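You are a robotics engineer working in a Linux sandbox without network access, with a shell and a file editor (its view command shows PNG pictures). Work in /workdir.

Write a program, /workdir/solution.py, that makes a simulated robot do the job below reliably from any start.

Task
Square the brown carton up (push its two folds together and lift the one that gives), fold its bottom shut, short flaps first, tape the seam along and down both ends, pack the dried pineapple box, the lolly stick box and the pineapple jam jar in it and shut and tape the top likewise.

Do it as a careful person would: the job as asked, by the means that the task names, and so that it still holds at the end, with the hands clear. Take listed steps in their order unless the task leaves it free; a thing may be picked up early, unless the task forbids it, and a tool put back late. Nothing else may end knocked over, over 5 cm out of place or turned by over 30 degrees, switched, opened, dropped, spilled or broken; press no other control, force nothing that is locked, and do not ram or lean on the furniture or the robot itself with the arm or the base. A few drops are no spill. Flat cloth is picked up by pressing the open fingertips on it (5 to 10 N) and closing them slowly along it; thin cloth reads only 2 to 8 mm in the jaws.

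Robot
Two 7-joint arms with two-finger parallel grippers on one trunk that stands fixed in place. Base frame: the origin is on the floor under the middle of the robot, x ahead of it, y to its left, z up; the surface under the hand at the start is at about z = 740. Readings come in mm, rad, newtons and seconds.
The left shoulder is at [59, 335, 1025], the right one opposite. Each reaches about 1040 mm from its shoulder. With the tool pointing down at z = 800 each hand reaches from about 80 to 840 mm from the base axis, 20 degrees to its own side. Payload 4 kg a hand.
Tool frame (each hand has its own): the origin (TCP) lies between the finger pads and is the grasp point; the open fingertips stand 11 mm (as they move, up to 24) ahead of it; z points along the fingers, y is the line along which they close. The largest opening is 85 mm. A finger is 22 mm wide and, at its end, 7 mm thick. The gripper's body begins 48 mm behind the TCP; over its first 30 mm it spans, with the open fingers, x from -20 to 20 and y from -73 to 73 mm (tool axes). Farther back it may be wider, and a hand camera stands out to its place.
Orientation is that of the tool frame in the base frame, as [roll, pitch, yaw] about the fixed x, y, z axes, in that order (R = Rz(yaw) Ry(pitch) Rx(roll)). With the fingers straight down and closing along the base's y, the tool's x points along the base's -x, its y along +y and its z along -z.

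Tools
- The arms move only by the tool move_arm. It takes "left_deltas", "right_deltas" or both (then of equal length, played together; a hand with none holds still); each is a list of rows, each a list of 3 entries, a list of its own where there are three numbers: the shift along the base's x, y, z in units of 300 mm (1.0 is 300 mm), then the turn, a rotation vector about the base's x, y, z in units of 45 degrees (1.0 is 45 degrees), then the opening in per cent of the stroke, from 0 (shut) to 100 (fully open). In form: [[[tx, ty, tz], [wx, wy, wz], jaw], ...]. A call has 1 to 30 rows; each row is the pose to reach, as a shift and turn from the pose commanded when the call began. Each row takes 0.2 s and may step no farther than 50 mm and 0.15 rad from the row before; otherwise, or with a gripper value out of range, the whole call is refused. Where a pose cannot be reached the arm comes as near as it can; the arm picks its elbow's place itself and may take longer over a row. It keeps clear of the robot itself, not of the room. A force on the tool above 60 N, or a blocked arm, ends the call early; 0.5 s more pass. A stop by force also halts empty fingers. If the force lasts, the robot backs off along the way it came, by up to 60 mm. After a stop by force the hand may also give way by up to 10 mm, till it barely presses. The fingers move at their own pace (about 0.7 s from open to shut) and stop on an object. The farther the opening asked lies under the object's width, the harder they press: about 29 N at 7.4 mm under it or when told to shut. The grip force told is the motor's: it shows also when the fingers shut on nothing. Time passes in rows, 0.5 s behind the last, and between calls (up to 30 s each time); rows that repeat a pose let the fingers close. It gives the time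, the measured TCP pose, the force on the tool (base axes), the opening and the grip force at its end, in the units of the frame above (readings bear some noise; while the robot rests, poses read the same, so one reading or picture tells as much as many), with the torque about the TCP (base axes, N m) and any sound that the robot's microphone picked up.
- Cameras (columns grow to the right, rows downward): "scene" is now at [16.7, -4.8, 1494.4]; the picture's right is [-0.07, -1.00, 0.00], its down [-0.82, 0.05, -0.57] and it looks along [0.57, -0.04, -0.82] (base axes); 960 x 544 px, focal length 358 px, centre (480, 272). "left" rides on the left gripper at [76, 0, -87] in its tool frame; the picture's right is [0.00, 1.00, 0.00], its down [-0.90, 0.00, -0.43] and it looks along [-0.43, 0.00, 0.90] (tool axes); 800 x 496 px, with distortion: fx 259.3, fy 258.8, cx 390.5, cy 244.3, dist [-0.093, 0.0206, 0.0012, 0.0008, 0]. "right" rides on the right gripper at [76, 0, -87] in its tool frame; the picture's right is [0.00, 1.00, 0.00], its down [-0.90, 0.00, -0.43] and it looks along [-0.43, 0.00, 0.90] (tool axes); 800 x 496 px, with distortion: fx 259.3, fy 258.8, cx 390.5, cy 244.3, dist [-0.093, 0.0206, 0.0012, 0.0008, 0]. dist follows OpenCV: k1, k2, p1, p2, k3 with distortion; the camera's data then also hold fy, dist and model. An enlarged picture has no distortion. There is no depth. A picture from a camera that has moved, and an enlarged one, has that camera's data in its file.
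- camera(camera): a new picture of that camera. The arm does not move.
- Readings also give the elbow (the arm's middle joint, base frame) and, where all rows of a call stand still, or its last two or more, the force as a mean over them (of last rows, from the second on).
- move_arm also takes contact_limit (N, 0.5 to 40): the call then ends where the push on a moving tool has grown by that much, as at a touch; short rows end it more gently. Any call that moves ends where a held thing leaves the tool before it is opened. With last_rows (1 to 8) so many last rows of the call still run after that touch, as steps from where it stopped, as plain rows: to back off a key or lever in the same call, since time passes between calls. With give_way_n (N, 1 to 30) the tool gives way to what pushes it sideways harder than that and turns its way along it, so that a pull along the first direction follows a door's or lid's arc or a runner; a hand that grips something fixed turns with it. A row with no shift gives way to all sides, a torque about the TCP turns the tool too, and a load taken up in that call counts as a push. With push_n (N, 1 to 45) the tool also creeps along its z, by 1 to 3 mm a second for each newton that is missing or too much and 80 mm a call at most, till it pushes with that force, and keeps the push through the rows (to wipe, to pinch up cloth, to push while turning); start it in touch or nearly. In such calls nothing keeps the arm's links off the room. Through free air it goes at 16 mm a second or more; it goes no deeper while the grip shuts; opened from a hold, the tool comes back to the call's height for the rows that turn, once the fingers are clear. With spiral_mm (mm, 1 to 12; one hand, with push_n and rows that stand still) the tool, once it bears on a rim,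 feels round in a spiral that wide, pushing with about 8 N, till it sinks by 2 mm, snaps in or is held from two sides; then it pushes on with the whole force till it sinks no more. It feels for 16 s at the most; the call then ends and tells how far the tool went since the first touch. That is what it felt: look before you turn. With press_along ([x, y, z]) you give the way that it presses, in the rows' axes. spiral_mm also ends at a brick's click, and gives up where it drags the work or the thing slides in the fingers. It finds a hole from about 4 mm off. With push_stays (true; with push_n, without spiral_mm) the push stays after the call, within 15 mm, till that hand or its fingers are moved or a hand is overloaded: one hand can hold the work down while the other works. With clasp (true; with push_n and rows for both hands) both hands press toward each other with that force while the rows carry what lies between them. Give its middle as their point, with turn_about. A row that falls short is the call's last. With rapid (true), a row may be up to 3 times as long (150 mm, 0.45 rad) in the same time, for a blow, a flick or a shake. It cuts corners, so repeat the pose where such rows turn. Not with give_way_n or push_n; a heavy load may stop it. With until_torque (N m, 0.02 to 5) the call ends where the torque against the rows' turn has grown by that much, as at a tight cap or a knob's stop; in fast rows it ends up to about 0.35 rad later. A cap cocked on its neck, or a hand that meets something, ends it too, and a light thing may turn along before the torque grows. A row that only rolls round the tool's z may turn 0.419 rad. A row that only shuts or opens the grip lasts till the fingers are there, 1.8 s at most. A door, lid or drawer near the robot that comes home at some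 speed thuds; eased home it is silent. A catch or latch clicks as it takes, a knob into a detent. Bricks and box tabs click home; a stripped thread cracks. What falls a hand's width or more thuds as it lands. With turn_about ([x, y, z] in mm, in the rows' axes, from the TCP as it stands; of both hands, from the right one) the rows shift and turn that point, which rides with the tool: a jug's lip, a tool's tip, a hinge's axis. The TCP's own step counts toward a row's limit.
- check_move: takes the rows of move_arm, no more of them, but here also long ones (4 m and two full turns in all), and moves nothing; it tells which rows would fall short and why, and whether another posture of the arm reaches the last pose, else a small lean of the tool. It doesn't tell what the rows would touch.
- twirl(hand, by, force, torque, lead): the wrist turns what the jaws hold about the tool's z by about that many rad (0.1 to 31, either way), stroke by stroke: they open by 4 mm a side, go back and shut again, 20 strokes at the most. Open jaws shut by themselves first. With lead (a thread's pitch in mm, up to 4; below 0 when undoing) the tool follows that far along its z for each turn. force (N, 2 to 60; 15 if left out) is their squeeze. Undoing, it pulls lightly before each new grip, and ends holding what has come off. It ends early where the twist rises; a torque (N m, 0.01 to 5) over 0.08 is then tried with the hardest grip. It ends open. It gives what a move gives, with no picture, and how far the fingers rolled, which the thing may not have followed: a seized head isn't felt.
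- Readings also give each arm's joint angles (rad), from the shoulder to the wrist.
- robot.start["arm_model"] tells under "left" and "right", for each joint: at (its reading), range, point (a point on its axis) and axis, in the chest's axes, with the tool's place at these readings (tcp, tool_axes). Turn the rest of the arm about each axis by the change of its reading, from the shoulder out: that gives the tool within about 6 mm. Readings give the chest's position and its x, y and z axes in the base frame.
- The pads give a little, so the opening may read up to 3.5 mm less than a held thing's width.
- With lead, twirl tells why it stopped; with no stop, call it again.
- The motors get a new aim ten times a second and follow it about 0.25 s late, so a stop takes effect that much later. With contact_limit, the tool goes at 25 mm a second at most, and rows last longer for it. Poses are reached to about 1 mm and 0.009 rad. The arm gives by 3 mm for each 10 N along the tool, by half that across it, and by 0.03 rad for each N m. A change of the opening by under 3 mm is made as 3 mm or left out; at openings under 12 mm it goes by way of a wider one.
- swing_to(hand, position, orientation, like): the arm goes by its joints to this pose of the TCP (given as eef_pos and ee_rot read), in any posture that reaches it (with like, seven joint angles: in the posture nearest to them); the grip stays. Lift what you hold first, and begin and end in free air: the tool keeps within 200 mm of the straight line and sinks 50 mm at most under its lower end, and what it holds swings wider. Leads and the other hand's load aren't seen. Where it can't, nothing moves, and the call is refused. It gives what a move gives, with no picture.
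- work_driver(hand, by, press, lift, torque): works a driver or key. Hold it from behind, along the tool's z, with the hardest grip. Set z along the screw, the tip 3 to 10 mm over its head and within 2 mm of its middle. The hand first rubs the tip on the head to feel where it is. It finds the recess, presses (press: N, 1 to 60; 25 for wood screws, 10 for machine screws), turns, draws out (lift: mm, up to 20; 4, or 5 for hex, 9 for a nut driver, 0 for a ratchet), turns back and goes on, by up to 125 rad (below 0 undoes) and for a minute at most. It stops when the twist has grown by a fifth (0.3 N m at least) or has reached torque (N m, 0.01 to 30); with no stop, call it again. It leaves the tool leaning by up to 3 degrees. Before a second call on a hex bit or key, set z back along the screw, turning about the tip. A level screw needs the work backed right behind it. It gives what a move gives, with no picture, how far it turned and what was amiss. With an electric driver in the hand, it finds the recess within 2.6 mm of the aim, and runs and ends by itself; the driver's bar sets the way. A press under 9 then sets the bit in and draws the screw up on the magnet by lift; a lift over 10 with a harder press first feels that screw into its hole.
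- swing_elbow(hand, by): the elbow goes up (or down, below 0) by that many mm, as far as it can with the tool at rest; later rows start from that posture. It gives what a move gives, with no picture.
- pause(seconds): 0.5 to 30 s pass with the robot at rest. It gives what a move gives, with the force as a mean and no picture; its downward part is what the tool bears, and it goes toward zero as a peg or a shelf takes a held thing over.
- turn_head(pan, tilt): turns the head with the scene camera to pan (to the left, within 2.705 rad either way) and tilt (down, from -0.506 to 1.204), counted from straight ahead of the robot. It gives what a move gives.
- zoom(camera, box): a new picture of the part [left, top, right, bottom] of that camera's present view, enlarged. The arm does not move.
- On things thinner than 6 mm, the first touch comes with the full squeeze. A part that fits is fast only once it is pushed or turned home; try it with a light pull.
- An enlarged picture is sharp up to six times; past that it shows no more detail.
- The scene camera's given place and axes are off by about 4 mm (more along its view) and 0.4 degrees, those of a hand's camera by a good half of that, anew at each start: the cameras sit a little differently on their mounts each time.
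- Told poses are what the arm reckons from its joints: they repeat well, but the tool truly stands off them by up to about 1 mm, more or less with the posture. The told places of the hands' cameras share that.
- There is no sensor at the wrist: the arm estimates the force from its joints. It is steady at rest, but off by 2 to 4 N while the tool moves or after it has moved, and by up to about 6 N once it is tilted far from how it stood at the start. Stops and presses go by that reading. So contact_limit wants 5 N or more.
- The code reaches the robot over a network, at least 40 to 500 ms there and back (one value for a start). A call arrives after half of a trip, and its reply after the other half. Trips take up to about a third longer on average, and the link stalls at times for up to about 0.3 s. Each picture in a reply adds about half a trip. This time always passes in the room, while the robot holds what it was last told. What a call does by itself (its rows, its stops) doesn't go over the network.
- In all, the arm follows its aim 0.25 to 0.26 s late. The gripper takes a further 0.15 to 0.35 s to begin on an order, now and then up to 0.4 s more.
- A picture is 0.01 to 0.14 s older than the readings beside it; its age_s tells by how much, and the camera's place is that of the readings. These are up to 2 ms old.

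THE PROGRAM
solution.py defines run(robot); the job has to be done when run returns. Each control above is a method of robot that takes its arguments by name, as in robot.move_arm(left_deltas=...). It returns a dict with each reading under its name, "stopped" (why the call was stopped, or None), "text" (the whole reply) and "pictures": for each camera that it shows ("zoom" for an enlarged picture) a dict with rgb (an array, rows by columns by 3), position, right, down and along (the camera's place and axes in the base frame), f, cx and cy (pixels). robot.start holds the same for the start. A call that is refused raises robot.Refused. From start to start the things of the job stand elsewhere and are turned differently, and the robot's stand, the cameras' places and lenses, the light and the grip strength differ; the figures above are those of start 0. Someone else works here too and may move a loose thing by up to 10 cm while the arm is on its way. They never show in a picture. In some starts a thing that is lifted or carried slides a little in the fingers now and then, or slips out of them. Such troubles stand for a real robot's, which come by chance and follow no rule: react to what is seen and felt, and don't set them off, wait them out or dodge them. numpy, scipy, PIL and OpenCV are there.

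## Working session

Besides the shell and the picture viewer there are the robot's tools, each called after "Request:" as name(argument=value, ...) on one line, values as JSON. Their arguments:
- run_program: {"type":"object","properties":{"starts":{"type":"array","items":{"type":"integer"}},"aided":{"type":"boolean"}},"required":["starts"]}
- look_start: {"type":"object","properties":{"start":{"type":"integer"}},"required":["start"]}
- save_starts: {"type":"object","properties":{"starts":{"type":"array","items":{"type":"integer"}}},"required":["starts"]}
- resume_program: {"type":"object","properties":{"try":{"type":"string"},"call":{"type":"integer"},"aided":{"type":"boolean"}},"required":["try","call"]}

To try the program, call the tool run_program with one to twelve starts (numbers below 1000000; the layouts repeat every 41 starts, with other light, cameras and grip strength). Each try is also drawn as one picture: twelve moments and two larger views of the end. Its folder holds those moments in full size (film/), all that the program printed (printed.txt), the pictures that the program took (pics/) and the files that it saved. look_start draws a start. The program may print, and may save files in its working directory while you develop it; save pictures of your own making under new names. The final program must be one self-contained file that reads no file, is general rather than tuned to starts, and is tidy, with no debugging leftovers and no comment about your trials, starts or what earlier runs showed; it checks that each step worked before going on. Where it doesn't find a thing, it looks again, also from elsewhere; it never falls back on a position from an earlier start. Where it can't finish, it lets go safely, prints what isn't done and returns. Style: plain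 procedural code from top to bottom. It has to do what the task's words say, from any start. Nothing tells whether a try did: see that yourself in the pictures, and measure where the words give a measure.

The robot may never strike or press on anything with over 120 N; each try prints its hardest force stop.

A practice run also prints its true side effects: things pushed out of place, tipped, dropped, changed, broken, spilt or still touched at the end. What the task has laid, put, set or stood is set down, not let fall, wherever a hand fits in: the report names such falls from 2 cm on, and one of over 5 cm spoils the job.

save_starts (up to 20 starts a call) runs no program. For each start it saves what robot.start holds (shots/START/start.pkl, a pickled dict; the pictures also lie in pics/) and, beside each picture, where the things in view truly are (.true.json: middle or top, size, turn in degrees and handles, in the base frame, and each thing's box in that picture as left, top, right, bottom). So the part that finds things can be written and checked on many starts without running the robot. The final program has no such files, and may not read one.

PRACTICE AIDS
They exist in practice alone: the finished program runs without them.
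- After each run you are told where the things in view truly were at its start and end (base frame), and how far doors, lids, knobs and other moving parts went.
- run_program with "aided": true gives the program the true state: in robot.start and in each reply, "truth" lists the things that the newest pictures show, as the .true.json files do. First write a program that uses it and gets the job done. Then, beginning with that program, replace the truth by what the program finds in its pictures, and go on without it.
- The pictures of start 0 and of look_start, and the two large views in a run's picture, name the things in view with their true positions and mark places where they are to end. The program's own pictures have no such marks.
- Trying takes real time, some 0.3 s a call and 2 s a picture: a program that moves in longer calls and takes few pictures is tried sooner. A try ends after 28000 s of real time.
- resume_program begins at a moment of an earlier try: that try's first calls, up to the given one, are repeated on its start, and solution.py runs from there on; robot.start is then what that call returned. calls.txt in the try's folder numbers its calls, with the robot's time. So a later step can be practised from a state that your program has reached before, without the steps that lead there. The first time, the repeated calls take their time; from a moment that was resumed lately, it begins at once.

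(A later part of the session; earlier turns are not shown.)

View /tmp/tapes.png

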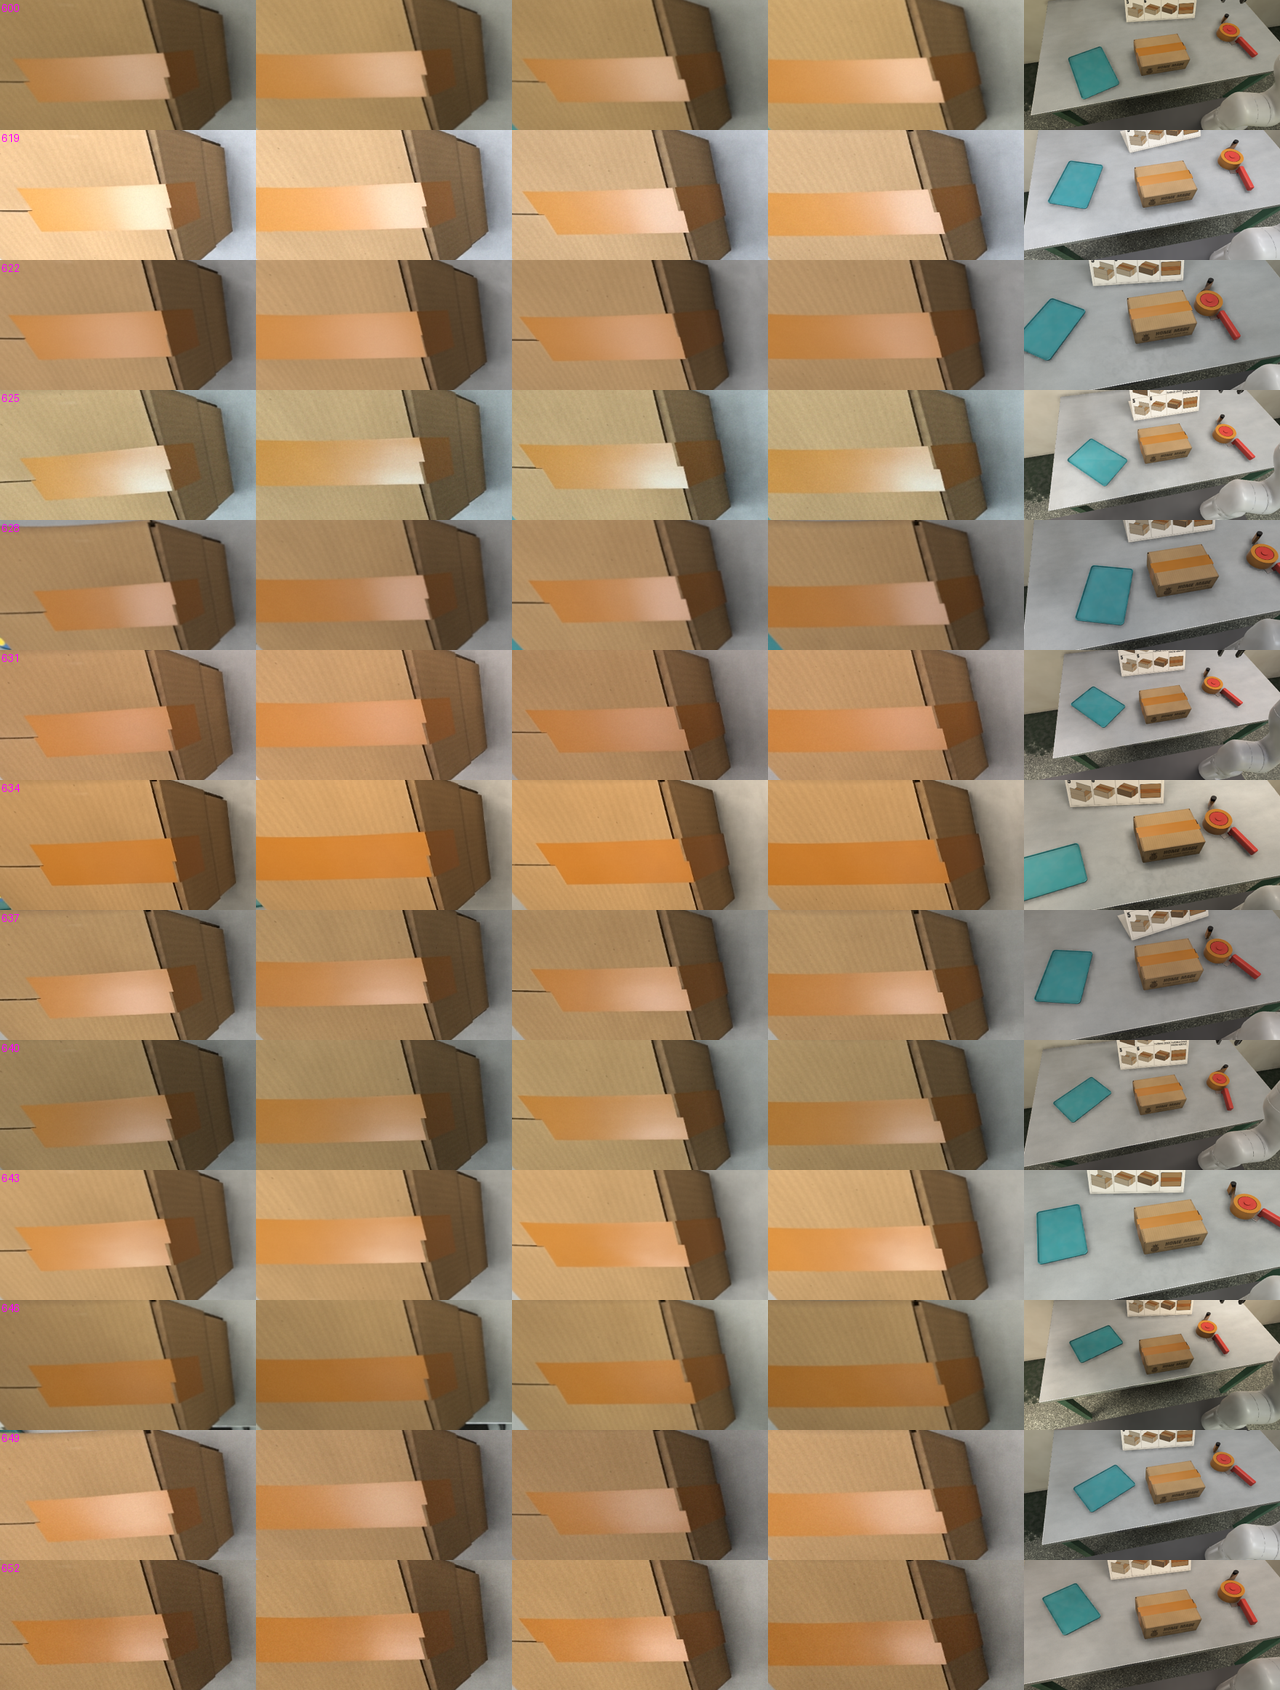

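View /tmp/goods.png

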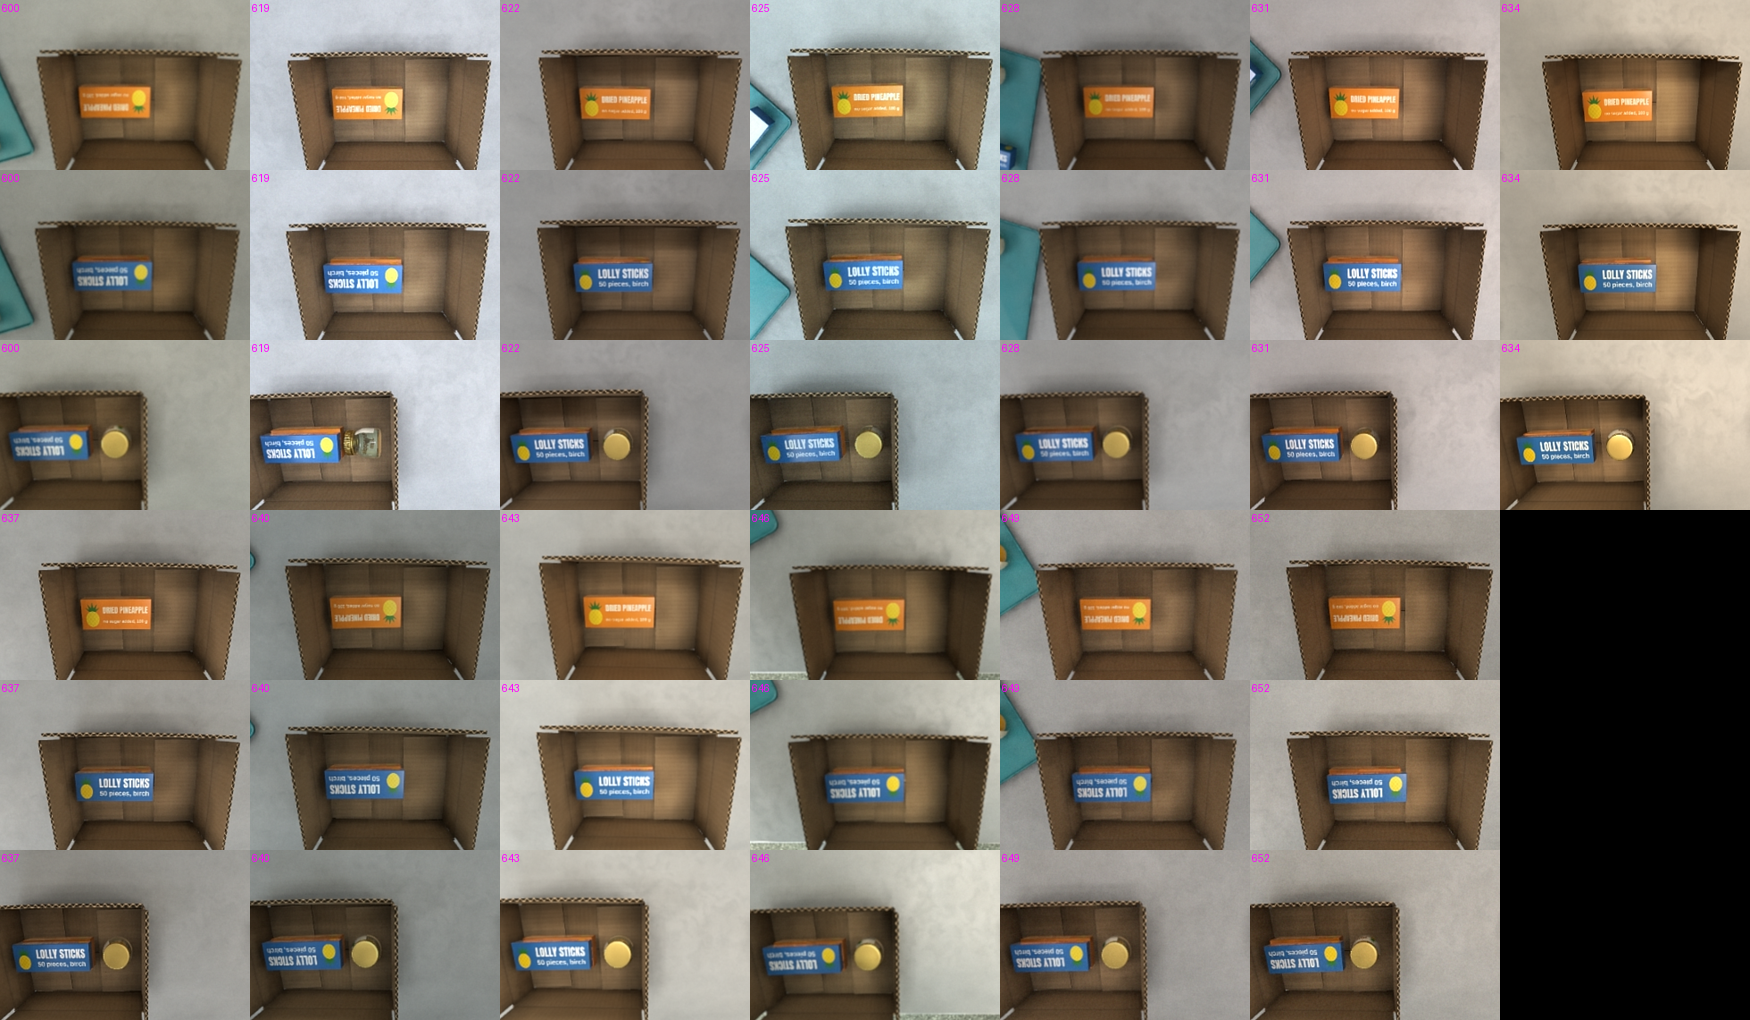

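```bash
cd /workdir && cmp solution.py final_v4.py && echo "solution.py is the file that ran" && python3 dev/lint.py | head -2 && grep -n -i -E "open\(|truth|pickle|\.json|debug|TODO|DEV\b|start [0-9]|trial|import " solution.py
```

```text
solution.py is the file that ran
lines 1630 long []
unused top ['run']
7:import itertools
8:import math
9:import re
11:import cv2
12:import numpy as np
13:from scipy.optimize import minimize
14:from scipy.spatial.transform import Rotation
```

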